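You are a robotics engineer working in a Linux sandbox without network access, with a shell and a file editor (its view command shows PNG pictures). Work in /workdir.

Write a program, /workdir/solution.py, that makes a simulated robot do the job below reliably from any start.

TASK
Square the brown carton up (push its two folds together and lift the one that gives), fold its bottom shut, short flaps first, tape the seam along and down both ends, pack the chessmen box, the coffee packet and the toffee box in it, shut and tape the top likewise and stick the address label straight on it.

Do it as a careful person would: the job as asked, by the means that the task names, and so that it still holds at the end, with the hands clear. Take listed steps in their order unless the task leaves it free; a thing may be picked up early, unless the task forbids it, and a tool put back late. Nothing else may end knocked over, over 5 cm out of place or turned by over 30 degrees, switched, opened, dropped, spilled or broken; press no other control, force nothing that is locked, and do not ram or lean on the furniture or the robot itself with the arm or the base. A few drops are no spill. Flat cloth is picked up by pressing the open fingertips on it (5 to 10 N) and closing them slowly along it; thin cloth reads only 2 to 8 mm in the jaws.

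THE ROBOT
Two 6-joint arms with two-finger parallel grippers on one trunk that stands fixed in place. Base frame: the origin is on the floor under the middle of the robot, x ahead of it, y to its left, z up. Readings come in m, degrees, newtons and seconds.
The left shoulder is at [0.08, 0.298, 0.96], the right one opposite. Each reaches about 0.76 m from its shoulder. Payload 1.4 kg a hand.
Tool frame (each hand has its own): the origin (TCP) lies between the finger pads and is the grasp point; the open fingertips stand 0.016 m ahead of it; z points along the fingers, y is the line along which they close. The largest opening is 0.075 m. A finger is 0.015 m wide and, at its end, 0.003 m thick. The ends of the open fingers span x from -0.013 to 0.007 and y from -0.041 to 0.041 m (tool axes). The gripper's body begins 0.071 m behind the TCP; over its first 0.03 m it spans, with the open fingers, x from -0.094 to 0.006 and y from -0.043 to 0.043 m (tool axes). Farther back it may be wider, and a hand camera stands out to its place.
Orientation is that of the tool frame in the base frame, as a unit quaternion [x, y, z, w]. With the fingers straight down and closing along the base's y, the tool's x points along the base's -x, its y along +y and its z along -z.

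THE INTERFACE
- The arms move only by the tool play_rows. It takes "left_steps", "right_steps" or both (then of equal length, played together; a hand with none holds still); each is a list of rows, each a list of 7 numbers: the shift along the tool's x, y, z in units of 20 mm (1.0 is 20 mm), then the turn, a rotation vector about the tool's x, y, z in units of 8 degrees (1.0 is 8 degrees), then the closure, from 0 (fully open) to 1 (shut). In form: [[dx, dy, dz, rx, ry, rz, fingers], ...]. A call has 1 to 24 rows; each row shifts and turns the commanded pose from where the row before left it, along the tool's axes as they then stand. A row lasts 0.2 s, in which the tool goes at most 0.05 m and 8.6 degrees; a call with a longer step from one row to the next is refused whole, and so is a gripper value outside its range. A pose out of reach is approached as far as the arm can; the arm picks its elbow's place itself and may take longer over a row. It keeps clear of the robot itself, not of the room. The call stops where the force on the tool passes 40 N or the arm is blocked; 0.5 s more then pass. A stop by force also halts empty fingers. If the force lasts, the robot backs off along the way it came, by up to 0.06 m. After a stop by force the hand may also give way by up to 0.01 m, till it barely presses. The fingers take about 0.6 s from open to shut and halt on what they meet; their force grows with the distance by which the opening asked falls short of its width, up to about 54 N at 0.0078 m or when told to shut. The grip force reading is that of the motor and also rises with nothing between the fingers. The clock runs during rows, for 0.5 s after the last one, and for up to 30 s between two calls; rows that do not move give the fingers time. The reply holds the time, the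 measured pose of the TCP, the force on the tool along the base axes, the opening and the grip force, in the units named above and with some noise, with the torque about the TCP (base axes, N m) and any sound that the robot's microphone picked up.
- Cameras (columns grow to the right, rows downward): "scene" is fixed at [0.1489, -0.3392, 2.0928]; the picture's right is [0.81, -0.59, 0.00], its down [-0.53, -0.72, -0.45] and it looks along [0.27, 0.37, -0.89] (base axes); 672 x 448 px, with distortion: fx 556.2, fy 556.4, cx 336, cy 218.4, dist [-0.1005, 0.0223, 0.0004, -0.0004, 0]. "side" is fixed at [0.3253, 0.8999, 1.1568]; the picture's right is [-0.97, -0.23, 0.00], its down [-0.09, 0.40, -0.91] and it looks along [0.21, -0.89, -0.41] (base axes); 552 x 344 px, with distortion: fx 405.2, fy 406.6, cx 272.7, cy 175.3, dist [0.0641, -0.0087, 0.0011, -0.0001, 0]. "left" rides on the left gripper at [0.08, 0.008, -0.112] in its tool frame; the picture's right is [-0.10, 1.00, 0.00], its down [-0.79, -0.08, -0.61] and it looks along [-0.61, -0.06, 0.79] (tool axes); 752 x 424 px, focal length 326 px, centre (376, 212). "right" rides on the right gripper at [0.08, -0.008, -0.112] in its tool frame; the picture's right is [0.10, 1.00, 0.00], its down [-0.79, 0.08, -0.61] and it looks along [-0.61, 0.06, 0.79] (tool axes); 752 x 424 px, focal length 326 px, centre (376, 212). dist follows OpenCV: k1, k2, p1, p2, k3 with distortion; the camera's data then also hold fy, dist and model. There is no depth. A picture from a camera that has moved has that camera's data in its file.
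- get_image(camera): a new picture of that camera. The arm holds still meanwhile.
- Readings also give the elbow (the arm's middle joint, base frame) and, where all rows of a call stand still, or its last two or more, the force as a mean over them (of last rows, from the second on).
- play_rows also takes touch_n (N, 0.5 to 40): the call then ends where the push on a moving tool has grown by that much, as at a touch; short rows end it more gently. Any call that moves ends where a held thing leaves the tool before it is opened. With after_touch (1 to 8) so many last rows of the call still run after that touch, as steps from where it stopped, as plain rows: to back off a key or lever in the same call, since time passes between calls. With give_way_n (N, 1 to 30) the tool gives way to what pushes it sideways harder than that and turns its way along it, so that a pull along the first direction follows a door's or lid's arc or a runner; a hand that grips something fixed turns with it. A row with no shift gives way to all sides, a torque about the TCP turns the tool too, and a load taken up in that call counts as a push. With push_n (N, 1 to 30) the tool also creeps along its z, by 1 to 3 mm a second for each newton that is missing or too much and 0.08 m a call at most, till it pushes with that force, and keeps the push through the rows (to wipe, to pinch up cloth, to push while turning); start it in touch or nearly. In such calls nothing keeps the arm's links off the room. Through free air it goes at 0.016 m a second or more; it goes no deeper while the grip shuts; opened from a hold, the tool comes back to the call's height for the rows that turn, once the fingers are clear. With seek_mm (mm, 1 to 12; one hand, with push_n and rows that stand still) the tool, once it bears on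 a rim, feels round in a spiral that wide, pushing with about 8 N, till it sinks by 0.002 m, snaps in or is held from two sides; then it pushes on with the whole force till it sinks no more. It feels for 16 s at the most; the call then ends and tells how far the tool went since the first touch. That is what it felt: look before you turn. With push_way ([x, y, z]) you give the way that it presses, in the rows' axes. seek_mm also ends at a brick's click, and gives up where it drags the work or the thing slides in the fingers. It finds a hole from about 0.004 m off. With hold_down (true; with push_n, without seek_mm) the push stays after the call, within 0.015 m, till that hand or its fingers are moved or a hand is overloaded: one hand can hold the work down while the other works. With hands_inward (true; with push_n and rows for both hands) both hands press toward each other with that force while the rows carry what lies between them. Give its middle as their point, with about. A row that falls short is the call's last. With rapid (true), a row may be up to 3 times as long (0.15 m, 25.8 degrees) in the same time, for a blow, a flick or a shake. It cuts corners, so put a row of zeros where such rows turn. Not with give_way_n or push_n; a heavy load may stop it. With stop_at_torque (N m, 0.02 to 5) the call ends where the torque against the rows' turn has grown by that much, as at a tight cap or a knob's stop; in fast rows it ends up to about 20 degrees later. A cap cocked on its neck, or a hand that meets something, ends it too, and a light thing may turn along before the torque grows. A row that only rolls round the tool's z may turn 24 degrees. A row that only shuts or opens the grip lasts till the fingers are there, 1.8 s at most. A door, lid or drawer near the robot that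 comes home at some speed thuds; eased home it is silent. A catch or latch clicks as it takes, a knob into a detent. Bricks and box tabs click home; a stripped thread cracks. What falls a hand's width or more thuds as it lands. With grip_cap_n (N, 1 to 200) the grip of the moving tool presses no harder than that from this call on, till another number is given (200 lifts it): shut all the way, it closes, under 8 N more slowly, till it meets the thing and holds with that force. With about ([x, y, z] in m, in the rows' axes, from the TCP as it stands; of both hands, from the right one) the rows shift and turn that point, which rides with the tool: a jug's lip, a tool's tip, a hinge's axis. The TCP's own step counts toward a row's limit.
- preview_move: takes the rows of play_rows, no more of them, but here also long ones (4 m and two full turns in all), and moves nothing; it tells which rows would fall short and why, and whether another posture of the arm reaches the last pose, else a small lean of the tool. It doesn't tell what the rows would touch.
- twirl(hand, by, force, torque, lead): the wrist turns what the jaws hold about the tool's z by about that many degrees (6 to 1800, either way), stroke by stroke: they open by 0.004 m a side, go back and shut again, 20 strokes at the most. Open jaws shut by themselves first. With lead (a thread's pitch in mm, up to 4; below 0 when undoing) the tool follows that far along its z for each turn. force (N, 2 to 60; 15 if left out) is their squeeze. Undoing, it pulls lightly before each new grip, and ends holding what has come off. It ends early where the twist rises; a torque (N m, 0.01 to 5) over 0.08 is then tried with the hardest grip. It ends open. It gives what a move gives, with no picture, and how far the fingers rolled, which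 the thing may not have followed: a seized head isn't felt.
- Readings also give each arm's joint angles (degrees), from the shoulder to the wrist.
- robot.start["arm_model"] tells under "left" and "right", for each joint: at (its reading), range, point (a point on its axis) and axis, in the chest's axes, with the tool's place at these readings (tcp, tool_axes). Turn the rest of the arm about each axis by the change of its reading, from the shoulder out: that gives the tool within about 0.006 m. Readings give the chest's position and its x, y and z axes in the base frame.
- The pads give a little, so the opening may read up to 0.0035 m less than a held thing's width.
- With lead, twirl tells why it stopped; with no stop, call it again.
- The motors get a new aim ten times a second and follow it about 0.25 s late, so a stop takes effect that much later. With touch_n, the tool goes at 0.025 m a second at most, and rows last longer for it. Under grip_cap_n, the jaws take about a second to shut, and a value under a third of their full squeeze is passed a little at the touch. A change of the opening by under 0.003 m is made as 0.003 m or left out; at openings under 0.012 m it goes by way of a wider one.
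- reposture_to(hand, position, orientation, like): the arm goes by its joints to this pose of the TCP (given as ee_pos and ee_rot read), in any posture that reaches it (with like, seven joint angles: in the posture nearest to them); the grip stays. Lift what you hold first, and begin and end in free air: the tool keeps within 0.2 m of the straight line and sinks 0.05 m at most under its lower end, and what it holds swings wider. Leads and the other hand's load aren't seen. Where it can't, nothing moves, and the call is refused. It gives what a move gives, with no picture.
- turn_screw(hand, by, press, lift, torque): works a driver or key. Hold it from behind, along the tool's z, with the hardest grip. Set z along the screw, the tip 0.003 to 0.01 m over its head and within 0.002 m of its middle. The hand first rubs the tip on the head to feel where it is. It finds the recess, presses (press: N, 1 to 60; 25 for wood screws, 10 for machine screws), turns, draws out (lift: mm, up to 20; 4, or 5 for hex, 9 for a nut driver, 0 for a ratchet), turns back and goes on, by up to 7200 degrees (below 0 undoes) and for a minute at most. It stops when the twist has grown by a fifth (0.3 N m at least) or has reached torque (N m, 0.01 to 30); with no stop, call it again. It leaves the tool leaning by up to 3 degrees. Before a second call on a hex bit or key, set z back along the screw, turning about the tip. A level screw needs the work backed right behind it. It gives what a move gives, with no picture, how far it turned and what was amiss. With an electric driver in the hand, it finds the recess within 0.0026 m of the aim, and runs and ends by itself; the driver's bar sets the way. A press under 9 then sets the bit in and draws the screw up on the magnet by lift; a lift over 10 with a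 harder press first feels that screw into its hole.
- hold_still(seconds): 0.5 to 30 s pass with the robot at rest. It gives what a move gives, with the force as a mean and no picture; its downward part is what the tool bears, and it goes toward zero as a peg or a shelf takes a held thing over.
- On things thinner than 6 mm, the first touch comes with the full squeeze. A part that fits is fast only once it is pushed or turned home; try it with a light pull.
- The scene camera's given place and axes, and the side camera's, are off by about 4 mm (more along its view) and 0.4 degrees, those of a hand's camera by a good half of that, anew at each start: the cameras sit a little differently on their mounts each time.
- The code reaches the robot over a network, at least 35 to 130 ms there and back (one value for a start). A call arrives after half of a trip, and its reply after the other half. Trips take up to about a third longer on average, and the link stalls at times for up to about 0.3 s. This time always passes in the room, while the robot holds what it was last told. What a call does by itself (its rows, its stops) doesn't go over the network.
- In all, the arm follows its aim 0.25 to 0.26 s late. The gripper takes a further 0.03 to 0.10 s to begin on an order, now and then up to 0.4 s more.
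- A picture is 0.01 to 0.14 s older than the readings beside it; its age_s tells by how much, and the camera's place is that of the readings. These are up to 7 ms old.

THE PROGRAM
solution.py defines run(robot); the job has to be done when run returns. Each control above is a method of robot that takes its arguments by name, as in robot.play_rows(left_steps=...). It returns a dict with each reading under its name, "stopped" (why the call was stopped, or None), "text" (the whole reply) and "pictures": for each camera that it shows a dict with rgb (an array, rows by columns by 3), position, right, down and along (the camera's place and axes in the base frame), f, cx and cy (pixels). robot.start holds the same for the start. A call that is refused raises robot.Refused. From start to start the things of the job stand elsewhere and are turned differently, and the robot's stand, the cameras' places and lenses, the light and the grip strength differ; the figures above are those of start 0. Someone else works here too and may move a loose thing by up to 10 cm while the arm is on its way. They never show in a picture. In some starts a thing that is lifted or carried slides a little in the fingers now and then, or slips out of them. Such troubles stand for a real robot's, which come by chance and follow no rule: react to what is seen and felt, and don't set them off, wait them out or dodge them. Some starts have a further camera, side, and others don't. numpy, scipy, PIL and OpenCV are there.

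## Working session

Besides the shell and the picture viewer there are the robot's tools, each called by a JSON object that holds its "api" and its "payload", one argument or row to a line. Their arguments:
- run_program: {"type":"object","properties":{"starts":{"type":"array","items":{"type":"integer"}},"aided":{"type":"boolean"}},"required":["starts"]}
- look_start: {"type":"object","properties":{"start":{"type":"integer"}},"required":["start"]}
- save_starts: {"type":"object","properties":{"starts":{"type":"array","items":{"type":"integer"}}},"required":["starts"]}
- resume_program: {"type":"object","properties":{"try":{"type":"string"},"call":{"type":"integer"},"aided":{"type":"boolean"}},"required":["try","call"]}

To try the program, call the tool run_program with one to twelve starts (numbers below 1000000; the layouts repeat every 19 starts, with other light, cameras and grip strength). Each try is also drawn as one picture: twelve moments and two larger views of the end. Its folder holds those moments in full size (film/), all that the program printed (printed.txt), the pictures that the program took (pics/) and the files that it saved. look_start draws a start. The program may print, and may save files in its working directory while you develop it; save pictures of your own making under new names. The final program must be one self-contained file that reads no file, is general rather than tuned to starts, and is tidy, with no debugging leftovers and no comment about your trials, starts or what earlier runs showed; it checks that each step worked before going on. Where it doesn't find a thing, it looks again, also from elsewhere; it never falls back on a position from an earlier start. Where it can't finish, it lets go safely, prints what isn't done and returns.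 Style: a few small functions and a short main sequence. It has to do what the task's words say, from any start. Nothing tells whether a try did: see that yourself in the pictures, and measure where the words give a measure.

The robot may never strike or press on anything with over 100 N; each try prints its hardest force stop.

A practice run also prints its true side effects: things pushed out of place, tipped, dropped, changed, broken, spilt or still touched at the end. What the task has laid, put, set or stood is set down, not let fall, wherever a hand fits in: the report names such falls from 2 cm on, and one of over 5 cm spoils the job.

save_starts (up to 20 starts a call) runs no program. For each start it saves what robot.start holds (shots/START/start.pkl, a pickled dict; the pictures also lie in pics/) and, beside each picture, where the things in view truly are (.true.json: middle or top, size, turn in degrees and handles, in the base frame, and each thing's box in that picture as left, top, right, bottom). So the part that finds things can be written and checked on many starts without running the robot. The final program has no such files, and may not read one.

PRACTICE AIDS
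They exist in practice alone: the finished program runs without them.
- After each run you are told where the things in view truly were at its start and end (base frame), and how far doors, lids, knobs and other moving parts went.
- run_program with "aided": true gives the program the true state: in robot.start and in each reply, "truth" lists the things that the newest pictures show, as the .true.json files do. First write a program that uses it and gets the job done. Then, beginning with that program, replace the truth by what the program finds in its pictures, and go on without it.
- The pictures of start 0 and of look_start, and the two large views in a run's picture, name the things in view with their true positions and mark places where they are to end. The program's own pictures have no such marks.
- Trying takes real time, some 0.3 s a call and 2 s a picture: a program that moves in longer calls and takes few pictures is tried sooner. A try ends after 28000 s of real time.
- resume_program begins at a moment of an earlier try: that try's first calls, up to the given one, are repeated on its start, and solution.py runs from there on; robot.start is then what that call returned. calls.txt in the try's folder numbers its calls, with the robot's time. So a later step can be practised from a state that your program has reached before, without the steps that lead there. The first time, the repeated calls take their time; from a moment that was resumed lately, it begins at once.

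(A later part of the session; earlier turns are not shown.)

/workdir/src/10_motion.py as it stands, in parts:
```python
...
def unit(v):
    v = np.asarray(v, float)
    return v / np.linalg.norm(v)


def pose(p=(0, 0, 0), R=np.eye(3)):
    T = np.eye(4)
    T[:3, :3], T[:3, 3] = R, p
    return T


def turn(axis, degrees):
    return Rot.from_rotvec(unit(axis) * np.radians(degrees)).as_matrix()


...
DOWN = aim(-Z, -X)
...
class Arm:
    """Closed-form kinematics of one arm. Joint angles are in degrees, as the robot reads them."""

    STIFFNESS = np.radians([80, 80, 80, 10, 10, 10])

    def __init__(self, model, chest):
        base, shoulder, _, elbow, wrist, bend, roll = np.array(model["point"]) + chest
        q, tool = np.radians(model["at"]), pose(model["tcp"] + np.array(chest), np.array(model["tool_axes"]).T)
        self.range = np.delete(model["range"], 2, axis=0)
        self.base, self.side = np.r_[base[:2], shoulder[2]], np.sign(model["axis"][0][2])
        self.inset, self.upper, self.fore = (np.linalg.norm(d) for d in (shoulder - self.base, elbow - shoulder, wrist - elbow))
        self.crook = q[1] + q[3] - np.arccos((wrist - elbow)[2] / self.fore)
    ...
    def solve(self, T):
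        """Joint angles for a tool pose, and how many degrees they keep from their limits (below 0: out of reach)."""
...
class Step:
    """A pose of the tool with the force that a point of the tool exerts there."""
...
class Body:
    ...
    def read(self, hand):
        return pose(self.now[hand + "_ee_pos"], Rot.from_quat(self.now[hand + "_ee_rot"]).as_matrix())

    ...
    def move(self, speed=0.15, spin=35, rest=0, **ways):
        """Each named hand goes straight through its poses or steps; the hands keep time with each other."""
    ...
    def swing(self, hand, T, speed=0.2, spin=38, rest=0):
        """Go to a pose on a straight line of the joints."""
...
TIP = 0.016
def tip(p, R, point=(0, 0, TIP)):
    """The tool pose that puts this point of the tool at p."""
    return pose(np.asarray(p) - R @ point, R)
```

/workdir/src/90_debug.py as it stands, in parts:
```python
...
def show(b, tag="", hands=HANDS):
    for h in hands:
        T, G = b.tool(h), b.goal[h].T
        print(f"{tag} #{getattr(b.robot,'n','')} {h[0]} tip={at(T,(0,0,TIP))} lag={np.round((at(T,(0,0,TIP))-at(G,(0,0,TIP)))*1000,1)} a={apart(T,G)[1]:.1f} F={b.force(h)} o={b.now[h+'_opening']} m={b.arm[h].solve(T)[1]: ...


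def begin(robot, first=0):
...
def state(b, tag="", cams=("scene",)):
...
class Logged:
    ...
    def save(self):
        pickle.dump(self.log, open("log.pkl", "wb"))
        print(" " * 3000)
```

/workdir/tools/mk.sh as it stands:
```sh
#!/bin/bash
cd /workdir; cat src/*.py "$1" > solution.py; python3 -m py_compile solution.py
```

```bash
cd /workdir; sed -i 's/np.radians(\[80, 80, 80, 10, 10, 10\])/np.radians([230, 230, 230, 12, 12, 12])/' src/10_motion.py
cat > exp/e2.py <<'E'
def run(robot):
    b=begin(robot)
    b.closure.update(left=1,right=1)
    RR=turn(X,30)@DOWN; RL=turn(X,-30)@DOWN
    eL=(0,-0.003,TIP); eR=(0,0.003,TIP)
    b.swing('left',tip((0.425,0.31,0.8),RL)); b.swing('right',tip((0.425,-0.08,0.8),RR))
    b.move(left=tip((0.425,0.31,0.755),RL),right=tip((0.425,-0.08,0.755),RR))
    b.move(left=Step(tip((0.425,0.31,0.741),RL,eL),-3*Z),right=Step(tip((0.425,-0.08,0.741),RR,eR),-3*Z),speed=0.03); show(b,'table')
    L=lambda y,F=0,z=0.7435: Step(tip((0.425,y,z),RL,eL),-F*Y); R=lambda y,F=0,dz=0: Step(tip((0.425,y,0.7475+dz),RR,eR),F*Y)
    b.move(left=L(0.308),right=R(-0.078),speed=0.03); show(b,'free')
    for F,dz in ((0,0),(6,0),(6,0.015),(10,0.015),(14,0.015),(18,0.015),(22,0.015),(26,0.015)):
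        b.move(left=L(0.298,F),right=R(-0.068,F,dz),speed=0.03); show(b,f'{F}'); T=state(b,'',())
        if T['brown carton left wall']['now']>4: break
    else:
        b.robot.save(); return
    state(b,'',('side',))
    def both(t,F):
        c,s=np.cos(np.radians(t)),np.sin(np.radians(t))
        C=np.array([0.425,-0.068,0.7435+0.15*s]); A=np.array([0.425,-0.072+0.22+0.15*c,0.7445]); d=unit(C-A)
        return Step(tip(A,RL,eL),F*d[1]*Y),Step(tip(C,RR,eR),-F*d)
    for ts in ((8,12),(16,20,30),(40,50,60),(70,80,90)):
        w=[both(t,F if t<10 else 9 if t<30 else 6) for t in ts]
        b.move(left=[x[0] for x in w],right=[x[1] for x in w],speed=0.06); show(b,ts[-1]); state(b,'',())
    state(b,'',('side',))
    def one(t,F=(0,4,-8)):
        c,s=np.cos(np.radians(t)),np.sin(np.radians(t))
        return Step(tip((0.425,-0.068-0.15*c,0.7435+0.15*s),RR,eR),F)
    b.move(right=one(100),speed=0.06); show(b,100); state(b,'',())
    b.move(left=[tip((0.425,0.2,0.8),RL),tip((0.425,0.35,0.95),RL)]); show(b,100); state(b,'',('side',))
    for top in (130,145,160):
        b.move(right=[one(t,(0,0,-7)) for t in range(110,top+1,5)],speed=0.08); show(b,top,['right']); state(b,'',())
        b.move(right=[one(t,(0,0,-2)) for t in range(top,99,-5)],speed=0.08); show(b,100,['right']); state(b,'',())
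    b.move(right=[one(90,(0,0,0)),tip((0.425,-0.1,0.95),RR)],speed=0.08); show(b,100,['right']); state(b,'',('side',))
    b.now=b.robot.hold_still(seconds=10); state(b,'',())
    b.robot.save()
E
tools/mk.sh exp/e2.py
```

```text
(no output)
```

{"api": "run_program", "payload": {
  "starts": [16],
  "aided": true
}}

```text
start 16: the program ran to its end; ended at 17 s after 13 calls; force stops 0; side effects: none; picture: runs/010_start16/film.png
truly, at the start (base frame, m): brown carton middle [0.425, 0.19, 0.742], turned -90.0 degrees; chessmen box middle [0.528, -0.234, 0.761], turned 90.0 degrees; brown carton inside top [0.38, 0.19, 0.818], turned -90.0 degrees; coffee packet middle [0.655, -0.317, 0.76], turned -19.0 degrees; toffee box middle [0.601, 0.009, 0.757], turned 64.0 degrees; address label middle [0.355, -0.255, 0.815], turned -90.0 degrees; brown carton front bottom flap middle [0.336, 0.19, 0.742], turned to 0.0 degrees (shut 90.0, open 0.0); brown carton back bottom flap middle [0.336, 0.04, 0.751], turned to 0.0 degrees (shut 90.0, open 0.0); brown carton left bottom flap middle [0.34, 0.225, 0.748], turned to 0.0 degrees (shut 90.0, open 0.0); brown carton right bottom flap middle [0.34, 0.005, 0.744], turned to -0.0 degrees (shut 90.0, open 0.0); brown carton back wall middle [0.425, 0.04, 0.751], turned to 178.0 degrees (shut 90.0, open 0.0); brown carton left wall middle [0.425, 0.225, 0.748], turned to 2.0 degrees (shut 90.0, open 0.0); brown carton right wall middle [0.425, 0.005, 0.744], turned to 2.0 degrees (shut 90.0, open 0.0); brown carton front top flap middle [0.514, 0.19, 0.742], turned to 0.0 degrees (shut 90.0, open 0.0); brown carton back top flap middle [0.514, 0.04, 0.751], turned to 0.0 degrees (shut 90.0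, open 0.0); brown carton left top flap middle [0.51, 0.225, 0.748], turned to 0.0 degrees (shut 90.0, open 0.0)
truly, at the end (base frame, m): brown carton middle [0.424, 0.175, 0.742], turned -89.0 degrees; chessmen box middle [0.528, -0.234, 0.761], turned 90.0 degrees; brown carton inside top [0.38, 0.174, 0.819], turned -89.0 degrees; coffee packet middle [0.655, -0.317, 0.76], turned -19.0 degrees; toffee box middle [0.601, 0.009, 0.757], turned 64.0 degrees; address label middle [0.355, -0.255, 0.815], turned -90.0 degrees; brown carton left wall middle [0.424, 0.21, 0.748], turned to 2.0 degrees (shut 90.0, open 0.0); brown carton right wall middle [0.426, -0.011, 0.744], turned to 2.0 degrees (shut 90.0, open 0.0); brown carton back wall middle [0.426, 0.025, 0.751], turned to 178.0 degrees (shut 90.0, open 0.0); brown carton left bottom flap middle [0.339, 0.209, 0.748], turned to 0.0 degrees (shut 90.0, open 0.0); brown carton left top flap middle [0.509, 0.211, 0.748], turned to 0.0 degrees (shut 90.0, open 0.0); brown carton right top flap middle [0.511, -0.01, 0.744], turned to 0.0 degrees (shut 90.0, open 0.0); brown carton back top flap middle [0.515, 0.026, 0.751], turned to 0.0 degrees (shut 90.0, open 0.0); brown carton right bottom flap middle [0.341, -0.011, 0.744], turned to 0.0 degrees (shut 90.0, open 0.0); brown carton front bottom flap middle [0.336, 0.174, 0.742], turned to -0.0 degrees (shut 90.0, open 0.0); brown carton back bottom flap middle [0.337, 0.024, 0.751], turned to 0.0 degrees (shut 90.0, open 0.0)
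truly, parts that move: brown carton front bottom flap turns from 90 (shut) to 0 (open) degrees: 0 at the start, 0 to 0 on the way, -0 at the end; brown carton back bottom flap turns from 90 (shut) to 0 (open) degrees: 0 at the start, 0 to 0 on the way, 0 at the end; brown carton left bottom flap turns from 90 (shut) to 0 (open) degrees: 0 at the start, 0 to 0 on the way, 0 at the end; brown carton right bottom flap turns from 90 (shut) to 0 (open) degrees: -0 at the start, -0 to -0 on the way, 0 at the end; brown carton back wall turns from 90 (shut) to 0 (open) degrees: 178 at the start, 178 to 178 on the way, 178 at the end; brown carton left wall turns from 90 (shut) to 0 (open) degrees: 2 at the start, 2 to 2 on the way, 2 at the end; brown carton right wall turns from 90 (shut) to 0 (open) degrees: 2 at the start, 2 to 2 on the way, 2 at the end; brown carton front top flap turns from 90 (shut) to 0 (open) degrees: 0 at the start, 0 to 0 on the way, -0 at the end
```

```bash
cd /workdir; cat runs/010_start16/printed.txt | cut -c1-200
```

```text
table #4 l tip=[0.4261 0.3148 0.7377] lag=[ 1.1  2.2 -1.8] a=1.2 F=[1.  1.3 5.9] o=0.0 m=40
table #4 r tip=[ 0.4246 -0.0861  0.736 ] lag=[-0.4 -3.5 -3.5] a=1.2 F=[-1.1 -1.   1. ] o=0.0 m=62
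free #5 l tip=[0.4239 0.3111 0.7406] lag=[-1.1  0.5 -1.4] a=0.5 F=[-3.1  0.5 -1. ] o=0.0 m=40
free #5 r tip=[ 0.4255 -0.0809  0.7447] lag=[ 0.5 -0.3 -1.3] a=0.2 F=[ 0.8 -0.3 -0.9] o=0.0 m=61
0 #6 l tip=[0.4235 0.3016 0.7409] lag=[-1.5  1.  -1.1] a=0.2 F=[ 2.   0.5 -0.6] o=0.0 m=41
0 #6 r tip=[ 0.4262 -0.0704  0.7468] lag=[1.2 0.2 0.8] a=0.3 F=[-3.4 -1.   2. ] o=0.0 m=61
 t=10 C=[0.425, 0.19, 0.742] y=-90.0 t=0 fbf=0 lbf=0 rbf=-0 btf=0 ftf=0 ltf=0 rtf=-0 bw=178 lw=2 rw=2
6 #7 l tip=[0.4216 0.2853 0.7489] lag=[ -3.4 -15.2   6.9] a=4.6 F=[-5.5 -1.7  2.2] o=0.0 m=40
6 #7 r tip=[ 0.4275 -0.0548  0.7539] lag=[ 2.5 15.8  7.9] a=3.9 F=[-1.6 -0.8 -1.1] o=0.0 m=60
 t=11 C=[0.424, 0.175, 0.746] y=-90.0 t=2 bbf=0 lbf=0 rbf=-0 btf=0 ftf=0 ltf=0 rtf=-0 bw=178 lw=2 rw=2
6 #8 l tip=[0.4219 0.2848 0.7491] lag=[ -3.1 -15.8   7.1] a=4.5 F=[ 0.9  0.3 -0.3] o=0.0 m=40
6 #8 r tip=[ 0.4278 -0.0547  0.7685] lag=[ 2.8 15.9  7.5] a=4.1 F=[ 3.4  0.  -1.4] o=0.0 m=59
 t=12 C=[0.424, 0.175, 0.742] y=-89.0 t=0 bbf=0 lbf=0 rbf=0 btf=0 ftf=-0 ltf=0 rtf=0 bw=178 lw=2 rw=2
10 #9 l tip=[0.4203 0.273  0.7568] lag=[ -4.7 -27.6  14.8] a=7.9 F=[2.2 1.4 0.5] o=0.0 m=38
10 #9 r tip=[ 0.4276 -0.0446  0.7753] lag=[ 2.6 26.  14.3] a=7.1 F=[ 0.5 -0.2  0.9] o=0.0 m=57
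 t=13 C=[0.424, 0.175, 0.742] y=-89.0 t=0 bbf=0 fbf=-0 lbf=0 rbf=0 btf=0 ltf=0 rtf=0 bw=178 lw=2 rw=2
14 #10 l tip=[0.4186 0.2617 0.7627] lag=[ -6.4 -38.9  20.7] a=11.3 F=[ 1.8  0.3 -1. ] o=0.0 m=38
14 #10 r tip=[ 0.4283 -0.0339  0.7838] lag=[ 3.3 36.7 22.8] a=10.0 F=[-2. -1.  0.] o=0.0 m=54
 t=14 C=[0.424, 0.175, 0.742] y=-89.0 t=0 bbf=0 fbf=-0 lbf=0 rbf=0 btf=0 ltf=0 rtf=0 bw=178 lw=2 rw=2
18 #11 l tip=[0.417  0.2511 0.7706] lag=[ -8.  -49.5  28.6] a=14.7 F=[ 2.7  1.7 -1.2] o=0.0 m=36
18 #11 r tip=[ 0.4294 -0.0236  0.7913] lag=[ 4.4 47.  30.3] a=13.2 F=[-1.9 -0.4  0.3] o=0.0 m=51
 t=15 C=[0.424, 0.175, 0.742] y=-89.0 t=0 bbf=0 fbf=-0 lbf=0 rbf=0 btf=0 ltf=0 rtf=0 bw=178 lw=2 rw=2
22 #12 l tip=[0.4146 0.2402 0.778 ] lag=[-10.4 -60.4  36. ] a=18.2 F=[-5.3 -1.4  1.4] o=0.0 m=35
22 #12 r tip=[ 0.4287 -0.0145  0.7991] lag=[ 3.7 56.1 38.1] a=16.2 F=[ 3.5  0.9 -0.9] o=0.0 m=49
 t=16 C=[0.424, 0.175, 0.742] y=-89.0 t=0 bbf=0 fbf=-0 lbf=0 rbf=0 btf=0 ltf=0 rtf=0 bw=178 lw=2 rw=2
26 #13 l tip=[0.4136 0.2307 0.7856] lag=[-11.4 -69.9  43.6] a=21.4 F=[-4.5 -0.8  0.7] o=0.0 m=35
26 #13 r tip=[ 0.4278 -0.0061  0.8075] lag=[ 2.8 64.4 46.5] a=19.3 F=[-1.8 -1.3  0.7] o=0.0 m=46
 t=16 C=[0.424, 0.175, 0.742] y=-89.0 t=0 bbf=0 fbf=-0 lbf=0 rbf=0 btf=0 ltf=0 rtf=0 bw=178 lw=2 rw=2
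                                                                                                                                                                                                        
```

```bash
cd /workdir; python3 - <<'E'
s=open('exp/e2.py').read()
a=s.index("    b.closure.update"); z=s.index("    state(b,'',('side',))\n    def both")
s=s[:a]+'''    gap=0.0114
    b.closure.update(left=1,right=1-gap/0.075)
    RR=turn(X,30)@DOWN; RL=turn(X,-30)@DOWN
    eL=(0,-0.003,TIP); eR=(0,0.003+gap/2,TIP)
    b.swing('left',tip((0.425,0.31,0.8),RL)); b.swing('right',tip((0.425,-0.085,0.8),RR))
    b.move(left=tip((0.425,0.31,0.755),RL),right=tip((0.425,-0.085,0.755),RR))
    L=lambda y,F=0,d=0,z=0.74: Step(tip((0.425,y,z),RL,eL),(0,-F,-d)); R=lambda y,F=0,d=0,dz=0: Step(tip((0.425,y,0.745+dz),RR,eR),(0,F,-d))
    b.move(left=L(0.308,0,3),right=R(-0.078,0,3),speed=0.03); show(b,'table')
    b.move(left=L(0.298,0,3),right=R(-0.068,0,3),speed=0.03); show(b,'in'); state(b,'',())
    b.move(left=L(0.288,0,3),right=R(-0.058,0,3),speed=0.03); show(b,'in'); state(b,'',())
    for F,d,dz in ((8,3,0),(8,0,0.015),(11,0,0.015),(14,0,0.015),(18,0,0.015),(22,0,0.015),(26,0,0.015)):
        b.move(left=L(0.297,F,3),right=R(-0.067,F,d,dz),speed=0.03); show(b,f'{F}'); T=state(b,'',())
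        if T['brown carton left wall']['now']>4: break
    else:
        b.robot.save(); return
'''+s[z:]
open('exp/e2.py','w').write(s)
E
tools/mk.sh exp/e2.py; cat > tools/last.sh <<'E'
#!/bin/bash
cd /workdir; d=$(ls -d runs/* | tail -1); n=${d%%_*}; for r in ${n}_*; do echo "== $r"; grep -v '^ *$' $r/printed.txt | cut -c1-${1:-190}; done
E
chmod +x tools/last.sh
```

```text
(no output)
```

{"api": "run_program", "payload": {
  "starts": [16],
  "aided": true
}}

```text
start 16: the program ran to its end; ended at 55 s after 28 calls; force stops 1, the hardest at 41 N; side effects: none; picture: runs/011_start16/film.png
truly, at the start (base frame, m): brown carton middle [0.425, 0.19, 0.742], turned -90.0 degrees; chessmen box middle [0.528, -0.234, 0.761], turned 90.0 degrees; brown carton inside top [0.38, 0.19, 0.818], turned -90.0 degrees; coffee packet middle [0.655, -0.317, 0.76], turned -19.0 degrees; toffee box middle [0.601, 0.009, 0.757], turned 64.0 degrees; address label middle [0.355, -0.255, 0.815], turned -90.0 degrees; brown carton front bottom flap middle [0.336, 0.19, 0.742], turned to 0.0 degrees (shut 90.0, open 0.0); brown carton back bottom flap middle [0.336, 0.04, 0.751], turned to 0.0 degrees (shut 90.0, open 0.0); brown carton left bottom flap middle [0.34, 0.225, 0.748], turned to 0.0 degrees (shut 90.0, open 0.0); brown carton right bottom flap middle [0.34, 0.005, 0.744], turned to -0.0 degrees (shut 90.0, open 0.0); brown carton back wall middle [0.425, 0.04, 0.751], turned to 178.0 degrees (shut 90.0, open 0.0); brown carton left wall middle [0.425, 0.225, 0.748], turned to 2.0 degrees (shut 90.0, open 0.0); brown carton right wall middle [0.425, 0.005, 0.744], turned to 2.0 degrees (shut 90.0, open 0.0); brown carton front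 top flap middle [0.514, 0.19, 0.742], turned to 0.0 degrees (shut 90.0, open 0.0); brown carton back top flap middle [0.514, 0.04, 0.751], turned to 0.0 degrees (shut 90.0, open 0.0); brown carton left top flap middle [0.51, 0.225, 0.748], turned to 0.0 degrees (shut 90.0, open 0.0)
truly, at the end (base frame, m): brown carton middle [0.424, 0.131, 0.742], turned -91.0 degrees; chessmen box middle [0.528, -0.234, 0.761], turned 90.0 degrees; brown carton inside top [0.379, 0.132, 0.819], turned -91.0 degrees; coffee packet middle [0.655, -0.317, 0.76], turned -19.0 degrees; toffee box middle [0.601, 0.009, 0.757], turned 64.0 degrees; address label middle [0.355, -0.255, 0.815], turned -90.0 degrees; red tape gun middle [0.504, 0.439, 0.769], turned 10.0 degrees; brown carton right wall middle [0.42, -0.054, 0.744], turned to 2.0 degrees (shut 90.0, open 0.0); brown carton back wall middle [0.421, -0.019, 0.751], turned to 178.0 degrees (shut 90.0, open 0.0); brown carton right top flap middle [0.505, -0.055, 0.744], turned to 0.1 degrees (shut 90.0, open 0.0); label feeder middle [0.381, -0.255, 0.777], turned -90.0 degrees; brown carton back top flap middle [0.51, -0.02, 0.751], turned to 0.2 degrees (shut 90.0, open 0.0); brown carton back bottom flap middle [0.332, -0.017, 0.751], turned to 0.3 degrees (shut 90.0, open 0.0); brown carton left wall middle [0.424, 0.166, 0.748], turned to 2.0 degrees (shut 90.0, open 0.0); brown carton left top flap middle [0.509, 0.165, 0.748], turned to 0.2 degrees (shut 90.0, open 0.0); brown carton left bottom flap middle [0.339, 0.168, 0.748], turned to 0.2 degrees (shut 90.0, open 0.0)
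truly, parts that move: brown carton front bottom flap turns from 90 (shut) to 0 (open) degrees: 0 at the start, 0 to 0.2 on the way, -0 at the end; brown carton back bottom flap turns from 90 (shut) to 0 (open) degrees: 0 at the start, 0 to 0.3 on the way, 0.3 at the end; brown carton left bottom flap turns from 90 (shut) to 0 (open) degrees: 0 at the start, 0 to 0.2 on the way, 0.2 at the end; brown carton right bottom flap turns from 90 (shut) to 0 (open) degrees: -0 at the start, -0 to 0.1 on the way, 0.1 at the end; brown carton back wall turns from 90 (shut) to 0 (open) degrees: 178 at the start, 167.7 to 178 on the way, 178 at the end; brown carton left wall turns from 90 (shut) to 0 (open) degrees: 2 at the start, 2 to 12.3 on the way, 2 at the end; brown carton right wall turns from 90 (shut) to 0 (open) degrees: 2 at the start, 2 to 12.3 on the way, 2 at the end; brown carton front top flap turns from 90 (shut) to 0 (open) degrees: 0 at the start, 0 to 0 on the way, -0 at the end
```

```bash
/workdir/tools/last.sh
```

```text
== runs/011_start16
table #4 l tip=[0.4266 0.3126 0.7373] lag=[ 1.6  2.  -1.2] a=0.9 F=[4.6 2.  4.1] o=0.0 m=40
table #4 r tip=[ 0.4246 -0.0883  0.7384] lag=[-0.4 -2.7 -2.2] a=1.0 F=[-2.2 -1.   3.6] o=0.0112 m=61
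in #5 l tip=[0.4263 0.3104 0.7371] lag=[ 1.3  9.8 -1.4] a=2.1 F=[2.9 8.2 8.9] o=0.0 m=42
in #5 r tip=[ 0.4234 -0.0852  0.7381] lag=[-1.6 -9.7 -2.5] a=2.4 F=[-1.9 -6.3  6.4] o=0.0115 m=60
 t=9 C=[0.425, 0.19, 0.742] y=-90.0 t=0 fbf=0 lbf=0 rbf=-0 btf=0 ftf=0 ltf=0 rtf=-0 bw=178 lw=2 rw=2
in #6 l tip=[0.4262 0.309  0.7363] lag=[ 1.2 18.4 -2.2] a=4.3 F=[ 2.8 12.9 15.4] o=0.0 m=42
in #6 r tip=[ 0.4229 -0.0838  0.7373] lag=[ -2.1 -18.2  -3.3] a=4.2 F=[ -1.6 -11.7  11.7] o=0.0119 m=59
 t=10 C=[0.425, 0.19, 0.742] y=-90.0 t=0 fbf=0 lbf=0 rbf=-0 btf=0 ftf=0 ltf=0 rtf=-0 bw=178 lw=2 rw=2
8 #7 l tip=[0.425  0.3042 0.7381] lag=[-0.   4.6 -0.4] a=1.5 F=[ 2.2 10.9  5.9] o=0.0 m=41
8 #7 r tip=[ 0.4273 -0.0676  0.7411] lag=[2.3 6.9 0.4] a=1.5 F=[-1.7 -5.  -0.7] o=0.0112 m=62
 t=11 C=[0.425, 0.198, 0.742] y=-89.0 t=0 fbf=0 lbf=0 rbf=-0 btf=0 ftf=0 ltf=0 rtf=-0 bw=178 lw=2 rw=2
8 #8 l tip=[0.4249 0.3043 0.7379] lag=[-0.1  4.7 -0.6] a=1.5 F=[ 0.3 10.   7.9] o=0.0 m=41
8 #8 r tip=[ 0.4266 -0.0664  0.7585] lag=[1.6 8.1 2.8] a=1.8 F=[-0.2 -6.1 -2. ] o=0.0112 m=60
 t=13 C=[0.425, 0.198, 0.747] y=-90.0 t=3 fbf=0 lbf=0 rbf=-0 btf=0 ftf=0 ltf=0 rtf=-0 bw=178 lw=2 rw=2
11 #9 l tip=[0.4251 0.3033 0.7382] lag=[ 0.1  3.7 -0.3] a=1.3 F=[-2.4 14.6  8.8] o=0.0 m=41
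11 #9 r tip=[ 0.4259 -0.065   0.7606] lag=[0.9 9.6 5. ] a=2.5 F=[ 2.2 -8.7 -0.8] o=0.0108 m=61
 t=13 C=[0.425, 0.198, 0.748] y=-90.0 t=3 fbf=0 lbf=0 rbf=-0 btf=0 ftf=0 ltf=0 rtf=-0 bw=178 lw=2 rw=2
14 #10 l tip=[0.4252 0.3018 0.7386] lag=[0.2 2.2 0.1] a=1.3 F=[ 4.9 19.5  8.4] o=0.0 m=42
14 #10 r tip=[ 0.4264 -0.0625  0.7631] lag=[ 1.4 12.1  7.5] a=3.3 F=[ -2.6 -11.8   2.4] o=0.0104 m=60
 t=14 C=[0.425, 0.198, 0.742] y=-90.0 t=0 fbf=0 lbf=0 rbf=-0 btf=0 ftf=0 ltf=0 rtf=-0 bw=169 lw=11 rw=11
 t=14 C=[0.425, 0.198, 0.742] y=-90.0 t=0 fbf=0 lbf=0 rbf=-0 btf=0 ftf=0 ltf=0 rtf=-0 bw=169 lw=11 rw=11
12 #12 l tip=[0.4229 0.2979 0.7409] lag=[-2.1  0.5 -2.1] a=1.0 F=[ 4.5 10.2 -3.7] o=0.0 m=41
12 #12 r tip=[ 0.4253 -0.0696  0.7719] lag=[0.3 6.  1.6] a=1.6 F=[-0.6 -8.2 -1.4] o=0.0108 m=58
 t=16 C=[0.422, 0.191, 0.744] y=-89.0 t=1 fbf=0 lbf=0 rbf=-0 btf=0 ftf=0 ltf=0 rtf=-0 bw=168 lw=12 rw=12
30 #13 l tip=[0.4254 0.2863 0.7393] lag=[ 0.4  5.8 -3.7] a=1.9 F=[ 6.1 10.7 -3.1] o=0.0 m=44
30 #13 r tip=[ 0.4249 -0.0753  0.8125] lag=[-0.1  0.3 -1.6] a=0.6 F=[-1.6 -7.9 -1.6] o=0.0108 m=49
 t=18 C=[0.424, 0.18, 0.756] y=-90.0 t=7 fbf=0 lbf=0 rbf=-0 btf=0 ftf=0 ltf=0 rtf=-0 bw=168 lw=12 rw=12
60 #14 l tip=[0.4295 0.265  0.737 ] lag=[ 4.5 39.4 -6. ] a=10.2 F=[ 1.3 25.7 17.2] o=0.0 m=49
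60 #14 r tip=[ 0.425  -0.078   0.8654] lag=[-0.  -2.4 -3.6] a=1.1 F=[-4.3 -8.1  0.4] o=0.0112 m=39
 t=19 C=[0.426, 0.166, 0.773] y=-91.0 t=17 fbf=0 lbf=0 rbf=-0 btf=0 ftf=0 ltf=0 rtf=-0 bw=170 lw=10 rw=10
   STOP stopped in row 3 (left hand): the force on the tool passed its limit at 41 N (the readings are from after the stop); the commanded
90 #15 l tip=[0.4295 0.2696 0.7374] lag=[0. 0. 0.] a=0.0 F=[-0.9  0.8  6.2] o=0.0 m=49
90 #15 r tip=[ 0.4238 -0.0831  0.8685] lag=[0. 0. 0.] a=0.0 F=[1.4 0.5 0.8] o=0.0115 m=38
 t=21 C=[0.425, 0.157, 0.742] y=-91.0 t=0 fbf=0 lbf=0 rbf=-0 btf=0 ftf=-0 ltf=0 rtf=-0 bw=176 lw=4 rw=4
 t=21 C=[0.425, 0.157, 0.742] y=-91.0 t=0 fbf=0 lbf=0 rbf=0 btf=0 ftf=0 ltf=0 rtf=0 bw=178 lw=2 rw=2
100 #17 l tip=[0.4295 0.2694 0.7376] lag=[ 0.  -0.2  0.2] a=0.4 F=[-0.2  2.   4.9] o=0.0 m=49
100 #17 r tip=[ 0.4296 -0.0445  0.8809] lag=[ 4.6  4.9 -6. ] a=1.1 F=[-1.6 -1.5  0. ] o=0.0115 m=39
 t=22 C=[0.425, 0.157, 0.742] y=-91.0 t=0 fbf=0 lbf=0 rbf=0 btf=0 ftf=0 ltf=0 rtf=0 bw=178 lw=2 rw=2
100 #18 l tip=[0.447  0.3572 0.9377] lag=[ 22.    7.2 -12.3] a=5.3 F=[-9.1 -3.4 -1.4] o=0.0 m=2
100 #18 r tip=[ 0.4295 -0.0444  0.8808] lag=[ 4.5  5.  -6.1] a=1.1 F=[-1.3 -0.5 -0.6] o=0.0115 m=39
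 t=25 C=[0.424, 0.131, 0.742] y=-91.0 t=0 bbf=0 fbf=-0 rbf=0 btf=0 ftf=-0 rtf=0 bw=178 rw=2
130 #20 r tip=[0.4253 0.0152 0.8449] lag=[ 0.3 -5.6 -9.1] a=2.0 F=[-6.5 -2.9  1.1] o=0.0115 m=43
 t=27 C=[0.424, 0.131, 0.742] y=-91.0 t=0 bbf=0 fbf=-0 rbf=0 btf=0 ftf=-0 ltf=0 rtf=0 bw=178 lw=2 rw=2
100 #21 r tip=[ 0.4278 -0.0478  0.8857] lag=[ 2.8  1.7 -1.2] a=0.8 F=[ 5.3  1.4 -0.1] o=0.0115 m=38
 t=30 C=[0.424, 0.131, 0.742] y=-91.0 t=0 bbf=0 fbf=-0 rbf=0 btf=0 ftf=-0 rtf=0 bw=178 rw=2
145 #22 r tip=[0.4245 0.0424 0.816 ] lag=[-0.5 -4.9 -9.2] a=2.3 F=[-7.6 -5.  -0.3] o=0.0115 m=47
 t=32 C=[0.424, 0.131, 0.742] y=-91.0 t=0 bbf=0 fbf=-0 rbf=0 btf=0 ftf=-0 ltf=0 rtf=0 bw=178 lw=2 rw=2
100 #23 r tip=[ 0.4263 -0.0473  0.8857] lag=[ 1.3  2.1 -1.2] a=0.9 F=[-6.5 -1.2 -0.4] o=0.0115 m=38
 t=35 C=[0.424, 0.131, 0.742] y=-91.0 t=0 bbf=0 fbf=-0 rbf=0 btf=0 ftf=-0 rtf=0 bw=178 rw=2
160 #24 r tip=[0.4245 0.0602 0.7827] lag=[-0.5 -5.2 -7.8] a=2.3 F=[5.2 3.5 0.2] o=0.0115 m=51
 t=38 C=[0.424, 0.131, 0.742] y=-91.0 t=0 bbf=0 fbf=-0 rbf=0 btf=0 ftf=-0 ltf=0 rtf=0 bw=178 lw=2 rw=2
100 #25 r tip=[ 0.4273 -0.0476  0.8857] lag=[ 2.3  1.9 -1.1] a=1.0 F=[ 8.1  3.5 -0.9] o=0.0115 m=38
 t=42 C=[0.424, 0.131, 0.742] y=-91.0 t=0 bbf=0 fbf=-0 rbf=0 btf=0 ftf=-0 rtf=0 bw=178 rw=2
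100 #26 r tip=[ 0.4249 -0.0978  0.9504] lag=[-0.1  2.2  0.4] a=1.6 F=[ 2.3  0.4 -1.4] o=0.0115 m=23
 t=44 C=[0.424, 0.131, 0.742] y=-91.0 t=0 bbf=0 rbf=0 btf=0 ltf=0 rtf=0 bw=178 lw=2 rw=2
 t=55 C=[0.424, 0.131, 0.742] y=-91.0 t=0 bbf=0 rbf=0 btf=0 ltf=0 rtf=0 bw=178 lw=2 rw=2
```

```bash
cd /workdir; python3 - <<'E'
s=open('exp/e2.py').read()
s=s.replace("0.22+0.15*c,0.7445]","0.22+0.15*c,0.7445+(0.008 if t<85 else 0)]").replace("0.7435+0.15*s]); A","0.7435+0.15*s+(0.008 if t<85 else 0)]); A")
s=s.replace("F*d[1]*Y)","F*d)").replace("tip((0.425,0.35,0.95),RL)","tip((0.38,0.35,0.9),RL)")
open('exp/e2.py','w').write(s)
E
tools/mk.sh exp/e2.py
```

```text
(no output)
```

{"api": "run_program", "payload": {
  "starts": [16],
  "aided": true
}}

```text
start 16: the program ran to its end; ended at 56 s after 28 calls; force stops 1, the hardest at 43 N; side effects: none; picture: runs/012_start16/film.png
truly, at the start (base frame, m): brown carton middle [0.425, 0.19, 0.742], turned -90.0 degrees; chessmen box middle [0.528, -0.234, 0.761], turned 90.0 degrees; brown carton inside top [0.38, 0.19, 0.818], turned -90.0 degrees; coffee packet middle [0.655, -0.317, 0.76], turned -19.0 degrees; toffee box middle [0.601, 0.009, 0.757], turned 64.0 degrees; address label middle [0.355, -0.255, 0.815], turned -90.0 degrees; brown carton front bottom flap middle [0.336, 0.19, 0.742], turned to 0.0 degrees (shut 90.0, open 0.0); brown carton back bottom flap middle [0.336, 0.04, 0.751], turned to 0.0 degrees (shut 90.0, open 0.0); brown carton left bottom flap middle [0.34, 0.225, 0.748], turned to 0.0 degrees (shut 90.0, open 0.0); brown carton right bottom flap middle [0.34, 0.005, 0.744], turned to -0.0 degrees (shut 90.0, open 0.0); brown carton back wall middle [0.425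, 0.04, 0.751], turned to 178.0 degrees (shut 90.0, open 0.0); brown carton left wall middle [0.425, 0.225, 0.748], turned to 2.0 degrees (shut 90.0, open 0.0); brown carton right wall middle [0.425, 0.005, 0.744], turned to 2.0 degrees (shut 90.0, open 0.0); brown carton front top flap middle [0.514, 0.19, 0.742], turned to 0.0 degrees (shut 90.0, open 0.0); brown carton back top flap middle [0.514, 0.04, 0.751], turned to 0.0 degrees (shut 90.0, open 0.0); brown carton left top flap middle [0.51, 0.225, 0.748], turned to 0.0 degrees (shut 90.0, open 0.0)
truly, at the end (base frame, m): brown carton middle [0.428, 0.031, 0.742], turned -90.0 degrees; chessmen box middle [0.528, -0.234, 0.761], turned 90.0 degrees; coffee packet middle [0.655, -0.317, 0.76], turned -19.0 degrees; toffee box middle [0.601, 0.009, 0.757], turned 64.0 degrees; address label middle [0.355, -0.255, 0.815], turned -90.0 degrees; brown carton right wall middle [0.428, -0.08, 0.819], turned to 90.4 degrees (shut 90.0, open 0.0); brown carton back wall middle [0.428, 0.032, 0.895], turned to 89.6 degrees (shut 90.0, open 0.0); brown carton right bottom flap middle [0.343, -0.08, 0.819], turned to -0.0 degrees (shut 90.0, open 0.0); brown carton right top flap middle [0.513, -0.08, 0.819], turned to 0.0 degrees (shut 90.0, open 0.0); brown carton back bottom flap middle [0.339, 0.032, 0.895], turned to 0.0 degrees (shut 90.0, open 0.0); brown carton back top flap middle [0.517, 0.032, 0.895], turned to 0.0 degrees (shut 90.0, open 0.0); red tape gun middle [0.504, 0.439, 0.769], turned 10.0 degrees; brown carton left bottom flap middle [0.343, 0.144, 0.819], turned to -0.0 degrees (shut 90.0, open 0.0); brown carton left wall middle [0.428, 0.144, 0.819], turned to 90.4 degrees (shut 90.0, open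 0.0); label feeder middle [0.381, -0.255, 0.777], turned -90.0 degrees; brown carton left top flap middle [0.513, 0.143, 0.819], turned to 1.0 degrees (shut 90.0, open 0.0)
truly, parts that move: brown carton front bottom flap turns from 90 (shut) to 0 (open) degrees: 0 at the start, 0 to 0 on the way, 0 at the end; brown carton back bottom flap turns from 90 (shut) to 0 (open) degrees: 0 at the start, 0 to 0 on the way, 0 at the end; brown carton left bottom flap turns from 90 (shut) to 0 (open) degrees: 0 at the start, 0 to 0 on the way, -0 at the end; brown carton right bottom flap turns from 90 (shut) to 0 (open) degrees: -0 at the start, -0 to -0 on the way, -0 at the end; brown carton back wall turns from 90 (shut) to 0 (open) degrees: 178 at the start, 45 to 178 on the way, 89.6 at the end; brown carton left wall turns from 90 (shut) to 0 (open) degrees: 2 at the start, 2 to 135 on the way, 90.4 at the end; brown carton right wall turns from 90 (shut) to 0 (open) degrees: 2 at the start, 2 to 135 on the way, 90.4 at the end; brown carton front top flap turns from 90 (shut) to 0 (open) degrees: 0 at the start, 0 to 0 on the way, 0 at the end
```

```bash
/workdir/tools/last.sh | tail -n +21
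```

```text
 t=14 C=[0.425, 0.198, 0.742] y=-90.0 t=0 fbf=0 lbf=0 rbf=-0 btf=0 ftf=0 ltf=0 rtf=-0 bw=170 lw=10 rw=10
 t=14 C=[0.425, 0.198, 0.742] y=-90.0 t=0 fbf=0 lbf=0 rbf=-0 btf=0 ftf=0 ltf=0 rtf=-0 bw=170 lw=10 rw=10
12 #12 l tip=[0.4225 0.2961 0.7499] lag=[-2.5 -1.2 -1.1] a=0.7 F=[-1.1  8.  -1.5] o=0.0 m=39
12 #12 r tip=[ 0.4262 -0.07    0.7796] lag=[1.2 5.6 1.3] a=1.7 F=[ 3.3 -6.9 -1.5] o=0.0108 m=57
 t=16 C=[0.422, 0.189, 0.749] y=-89.0 t=2 fbf=0 lbf=0 rbf=-0 btf=0 ftf=0 ltf=0 rtf=-0 bw=162 lw=18 rw=18
30 #13 l tip=[0.4227 0.2785 0.7517] lag=[-2.3 -2.   0.7] a=1.0 F=[-2.1  5.5 -0.9] o=0.0 m=41
30 #13 r tip=[ 0.4261 -0.0712  0.8223] lag=[1.1 4.4 0.2] a=1.0 F=[ 0.  -4.3 -1.3] o=0.0112 m=49
 t=18 C=[0.422, 0.17, 0.75] y=-90.0 t=2 fbf=0 lbf=0 rbf=-0 btf=0 ftf=0 ltf=0 rtf=-0 bw=145 lw=35 rw=35
60 #14 l tip=[0.4237 0.217  0.7562] lag=[-1.3 -8.6  5.2] a=2.8 F=[ 2.4  2.8 -3.5] o=0.0 m=47
60 #14 r tip=[ 0.4273 -0.0698  0.8762] lag=[ 2.3  5.7 -0.8] a=1.5 F=[-1.1 -2.9 -2.2] o=0.0112 m=39
 t=19 C=[0.422, 0.107, 0.752] y=-90.0 t=3 fbf=0 lbf=0 rbf=-0 btf=0 ftf=0 ltf=0 rtf=-0 bw=110 lw=70 rw=70
90 #15 l tip=[0.4255 0.1406 0.7518] lag=[  0.5 -10.    8.8] a=3.2 F=[-6.2  4.1  0.9] o=0.0 m=56
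90 #15 r tip=[ 0.4267 -0.0703  0.8902] lag=[1.7 5.2 1. ] a=1.3 F=[-1.1 -1.5  1.4] o=0.0112 m=36
 t=22 C=[0.423, 0.03, 0.751] y=-90.0 t=2 fbf=0 lbf=0 rbf=-0 btf=0 ftf=0 ltf=1 rtf=-0 bw=82 lw=98 rw=98
 t=22 C=[0.423, 0.03, 0.751] y=-90.0 t=2 fbf=0 lbf=0 rbf=-0 btf=0 ftf=0 ltf=1 rtf=-0 bw=82 lw=98 rw=98
100 #17 l tip=[0.4261 0.141  0.7518] lag=[ 1.1 -9.6  8.8] a=3.2 F=[1.5 3.9 0.9] o=0.0 m=56
100 #17 r tip=[ 0.4243 -0.0546  0.8794] lag=[-0.7 -5.1 -7.4] a=1.5 F=[-5.9 -5.7  0.8] o=0.0112 m=36
 t=23 C=[0.422, 0.019, 0.75] y=-90.0 t=4 bbf=0 lbf=0 rbf=-0 btf=0 ftf=0 ltf=4 rtf=-0 bw=69 lw=111 rw=111
100 #18 l tip=[0.3795 0.3496 0.899 ] lag=[-0.5 -0.4 -1. ] a=0.5 F=[-1.2 -0.8 -3.1] o=0.0 m=12
100 #18 r tip=[ 0.4253 -0.0522  0.8796] lag=[ 0.3 -2.7 -7.3] a=1.3 F=[-5.  -2.2  2.8] o=0.0115 m=37
 t=26 C=[0.422, 0.022, 0.742] y=-90.0 t=0 bbf=0 fbf=0 lbf=0 rbf=-0 btf=0 ftf=0 rtf=-0 bw=73 rw=107
130 #20 r tip=[0.4242 0.0114 0.8435] lag=[ -0.8  -9.4 -10.6] a=2.9 F=[-4.7 -3.3  2.7] o=0.0115 m=42
 t=28 C=[0.422, 0.023, 0.742] y=-90.0 t=0 bbf=0 fbf=0 rbf=-0 btf=0 ftf=0 ltf=1 rtf=-0 bw=45 lw=135 rw=135
100 #21 r tip=[ 0.4261 -0.0524  0.8832] lag=[ 1.1 -2.9 -3.7] a=0.9 F=[ 7.3  1.2 -0.5] o=0.0115 m=37
 t=31 C=[0.423, 0.033, 0.742] y=-90.0 t=0 bbf=0 fbf=0 lbf=0 rbf=-0 btf=0 ftf=0 rtf=-0 bw=78 lw=102 rw=102
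145 #22 r tip=[0.4246 0.0491 0.8377] lag=[-0.4  1.8 12.5] a=2.4 F=[ 0.2 -9.1 22.9] o=0.0119 m=46
 t=33 C=[0.425, 0.06, 0.742] y=-90.0 t=0 bbf=0 fbf=0 lbf=0 rbf=-0 btf=0 ftf=0 rtf=-0 bw=45 lw=135 rw=135
100 #23 r tip=[ 0.4255 -0.0502  0.8849] lag=[ 0.5 -0.7 -1.9] a=0.3 F=[4.1 2.2 2.2] o=0.0115 m=37
 t=36 C=[0.425, 0.05, 0.742] y=-90.0 t=0 bbf=0 fbf=0 lbf=0 rbf=-0 btf=0 ftf=0 rtf=-0 bw=83 lw=97 rw=97
   STOP stopped in row 13 (right hand): the force on the tool passed its limit at 43 N (the readings are from after the stop); the command
160 #24 r tip=[0.4243 0.0855 0.8417] lag=[0. 0. 0.] a=0.0 F=[-0.1 -1.   6.2] o=0.0115 m=52
 t=40 C=[0.428, 0.096, 0.742] y=-90.0 t=0 bbf=0 fbf=0 lbf=0 rbf=-0 btf=0 ftf=0 rtf=-0 bw=45 lw=135 rw=135
100 #25 r tip=[ 0.4237 -0.0543  0.8821] lag=[-1.3 -4.8 -4.7] a=3.1 F=[5.4 2.2 3.8] o=0.0115 m=36
 t=44 C=[0.428, 0.031, 0.742] y=-90.0 t=0 bbf=0 fbf=0 lbf=-0 rbf=-0 btf=0 ftf=0 rtf=0 bw=77 rw=103
100 #26 r tip=[ 0.4215 -0.1036  0.9477] lag=[-3.5 -3.6 -2.3] a=3.8 F=[-4.5 -0.1 -2.5] o=0.0115 m=21
 t=46 C=[0.428, 0.031, 0.742] y=-90.0 t=0 bbf=0 lbf=-0 rbf=-0 btf=0 rtf=0 bw=90 lw=90 rw=90
 t=56 C=[0.428, 0.031, 0.742] y=-90.0 t=0 bbf=0 lbf=-0 rbf=-0 btf=0 rtf=0 bw=90 lw=90 rw=90
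```

```bash
cd /workdir
cat > exp/e4.py <<'E'
def run(robot):
    b=begin(robot,28)
    b.closure.update(left=1,right=1)
    def P(h,a,r=0.055):
        s=1 if h=='left' else -1
        hinge=np.array([0.381,0.031+s*0.11,0.80]); c,n=np.cos(np.radians(a)),np.sin(np.radians(a))
        d=np.array([-c,-s*n,0]); out=np.array([-n,s*c,0])
        return tip(hinge+r*d+0.005*out,aim([0.6,-s*0.65,-0.45],-Z))
    for h in HANDS: print([round(b.arm[h].solve(P(h,a))[1]) for a in (-20,0,45,90,135)])
    up=pose((0,0,0.1))
    for h in HANDS: b.swing(h,up@P(h,-30)); b.move(**{h:P(h,-20)})
    def go(a0,a1):
        A=np.linspace(a0,a1,8); b.move(left=[P('left',a) for a in A],right=[P('right',a) for a in A],speed=0.08); state(b,f'at {a1}',())
    for top in (45,90,110,135):
        go(-10,top); show(b,top)
        if top==90: state(b,'',('side','scene'))
        go(top,-10)
    b.now=b.robot.hold_still(seconds=10); state(b,'',('left','right'))
    b.robot.save()
E
tools/mk.sh exp/e4.py
```

```text
(no output)
```

{"api": "resume_program", "payload": {
  "try": "012_start16",
  "call": 28,
  "aided": true
}}

```text
start 16: the program ran to its end; ended at 99 s after 17 calls; force stops 1, the hardest at 43 N; side effects: none; picture: runs/013_start16/film.png
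truly, at the start (base frame, m): brown carton middle [0.425, 0.19, 0.742], turned -90.0 degrees; chessmen box middle [0.528, -0.234, 0.761], turned 90.0 degrees; brown carton inside top [0.38, 0.19, 0.818], turned -90.0 degrees; coffee packet middle [0.655, -0.317, 0.76], turned -19.0 degrees; toffee box middle [0.601, 0.009, 0.757], turned 64.0 degrees; address label middle [0.355, -0.255, 0.815], turned -90.0 degrees; brown carton front bottom flap middle [0.336, 0.19, 0.742], turned to 0.0 degrees (shut 90.0, open 0.0); brown carton back bottom flap middle [0.336, 0.04, 0.751], turned to 0.0 degrees (shut 90.0, open 0.0); brown carton left bottom flap middle [0.34, 0.225, 0.748], turned to 0.0 degrees (shut 90.0, open 0.0); brown carton right bottom flap middle [0.34, 0.005, 0.744], turned to -0.0 degrees (shut 90.0, open 0.0); brown carton back wall middle [0.425, 0.04, 0.751], turned to 178.0 degrees (shut 90.0, open 0.0); brown carton left wall middle [0.425, 0.225, 0.748], turned to 2.0 degrees (shut 90.0, open 0.0); brown carton right wall middle [0.425, 0.005, 0.744], turned to 2.0 degrees (shut 90.0, open 0.0); brown carton front top flap middle [0.514, 0.19, 0.742], turned to 0.0 degrees (shut 90.0, open 0.0); brown carton back top flap middle [0.514, 0.04, 0.751], turned to 0.0 degrees (shut 90.0, open 0.0); brown carton left top flap middle [0.51, 0.225, 0.748], turned to 0.0 degrees (shut 90.0, open 0.0)
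truly, at the end (base frame, m): brown carton middle [0.522, 0.064, 0.742], turned -121.0 degrees; chessmen box middle [0.528, -0.234, 0.761], turned 90.0 degrees; brown carton inside top [0.484, 0.087, 0.818], turned -121.0 degrees; coffee packet middle [0.655, -0.317, 0.76], turned -19.0 degrees; toffee box middle [0.653, -0.014, 0.757], turned 59.0 degrees; address label middle [0.355, -0.255, 0.815], turned -90.0 degrees; brown carton right bottom flap middle [0.387, 0.003, 0.818], turned to 1.1 degrees (shut 90.0, open 0.0); brown carton right wall middle [0.46, -0.041, 0.818], turned to 82.1 degrees (shut 90.0, open 0.0); brown carton front bottom flap middle [0.446, 0.109, 0.742], turned to 0.0 degrees (shut 90.0, open 0.0); brown carton back bottom flap middle [0.436, 0.091, 0.894], turned to 0.7 degrees (shut 90.0, open 0.0); label feeder middle [0.381, -0.255, 0.777], turned -90.0 degrees; brown carton left bottom flap middle [0.501, 0.195, 0.818], turned to -0.5 degrees (shut 90.0, open 0.0); brown carton right top flap middle [0.533, -0.085, 0.818], turned to 0.0 degrees (shut 90.0, open 0.0); brown carton back wall middle [0.512, 0.046, 0.894], turned to 97.9 degrees (shut 90.0, open 0.0); brown carton left wall middle [0.574, 0.151, 0.818], turned to 82.1 degrees (shut 90.0, open 0.0); brown carton back top flap middle [0.588, 0.001, 0.894], turned to 0.0 degrees (shut 90.0, open 0.0)
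truly, parts that move: brown carton front bottom flap turns from 90 (shut) to 0 (open) degrees: 0 at the start, 0 to 0 on the way, 0 at the end; brown carton back bottom flap turns from 90 (shut) to 0 (open) degrees: 0 at the start, 0 to 0.7 on the way, 0.7 at the end; brown carton left bottom flap turns from 90 (shut) to 0 (open) degrees: 0 at the start, -0.5 to 0 on the way, -0.5 at the end; brown carton right bottom flap turns from 90 (shut) to 0 (open) degrees: -0 at the start, -0 to 1.1 on the way, 1.1 at the end; brown carton back wall turns from 90 (shut) to 0 (open) degrees: 178 at the start, 45 to 178 on the way, 97.9 at the end; brown carton left wall turns from 90 (shut) to 0 (open) degrees: 2 at the start, 2 to 135 on the way, 82.1 at the end; brown carton right wall turns from 90 (shut) to 0 (open) degrees: 2 at the start, 2 to 135 on the way, 82.1 at the end; brown carton front top flap turns from 90 (shut) to 0 (open) degrees: 0 at the start, 0 to 0.3 on the way, 0.3 at the end
```

```bash
/workdir/tools/last.sh
```

```text
== runs/013_start16
[3, 2, 8, 18, 26]
[6, 7, 15, 25, 31]
at 45 t=66 C=[0.472, 0.047, 0.742] y=-103.0 t=0 bbf=0 fbf=0 lbf=-0 rbf=0 ftf=0 rtf=0 bw=91 lw=89 rw=89
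45 #33 l tip=[0.3388 0.1059 0.8002] lag=[0.2 0.2 0.2] a=0.2 F=[-0.9  1.1  4.1] o=0.0 m=8
45 #33 r tip=[ 0.3384 -0.0437  0.801 ] lag=[-0.2 -0.   1. ] a=0.2 F=[-0.6 -1.9  1.2] o=0.0 m=15
at -10 t=69 C=[0.472, 0.047, 0.742] y=-103.0 t=0 bbf=0 fbf=0 lbf=-0 rbf=0 ltf=1 rtf=0 bw=91 lw=89 rw=89
at 90 t=71 C=[0.49, 0.064, 0.742] y=-112.0 t=0 bbf=0 fbf=0 lbf=-0 rbf=1 btf=0 rtf=0 bw=96 lw=84 rw=84
90 #35 l tip=[0.3761 0.087  0.8014] lag=[0.1 1.  1.4] a=0.4 F=[-1.9  0.8 -2.5] o=0.0 m=18
90 #35 r tip=[ 0.3753 -0.0238  0.8006] lag=[-0.7  0.2  0.6] a=0.6 F=[-2.9 -2.4  4.3] o=0.0 m=25
 t=71 C=[0.49, 0.064, 0.742] y=-112.0 t=0 bbf=0 fbf=0 lbf=-0 rbf=1 btf=0 rtf=0 bw=96 lw=84 rw=84
at -10 t=74 C=[0.49, 0.064, 0.742] y=-112.0 t=0 bbf=0 fbf=0 lbf=-0 rbf=1 btf=0 rtf=0 bw=96 lw=84 rw=84
at 110 t=78 C=[0.508, 0.063, 0.742] y=-116.0 t=0 bbf=0 fbf=0 lbf=-0 rbf=1 btf=0 ftf=0 rtf=0 bw=98 lw=82 rw=82
110 #39 l tip=[0.3947 0.0872 0.8009] lag=[-0.4 -0.4  0.9] a=0.4 F=[-2.6  1.4  2.3] o=0.0 m=22
110 #39 r tip=[ 0.395  -0.0247  0.8011] lag=[-0.1  0.9  1.1] a=0.3 F=[-1.4 -0.7  2. ] o=0.0 m=29
at -10 t=81 C=[0.508, 0.063, 0.742] y=-116.0 t=0 bbf=0 fbf=0 lbf=-0 rbf=1 btf=0 rtf=0 bw=98 lw=82 rw=82
at 135 t=85 C=[0.522, 0.064, 0.742] y=-121.0 t=0 bbf=1 fbf=0 lbf=-0 rbf=1 btf=0 ftf=0 rtf=0 bw=98 lw=82 rw=82
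135 #41 l tip=[0.4159 0.099  0.8012] lag=[-0.5  0.5  1.2] a=0.4 F=[-2.8  0.8  1.8] o=0.0 m=25
135 #41 r tip=[ 0.4157 -0.0355  0.8013] lag=[-0.6  1.1  1.3] a=0.4 F=[-2.2 -0.6  2.5] o=0.0 m=31
at -10 t=88 C=[0.522, 0.064, 0.742] y=-121.0 t=0 bbf=1 fbf=0 lbf=-0 rbf=1 btf=0 rtf=0 bw=98 lw=82 rw=82
 t=99 C=[0.522, 0.064, 0.742] y=-121.0 t=0 bbf=1 fbf=0 lbf=-0 rbf=1 btf=0 rtf=0 bw=98 lw=82 rw=82
```

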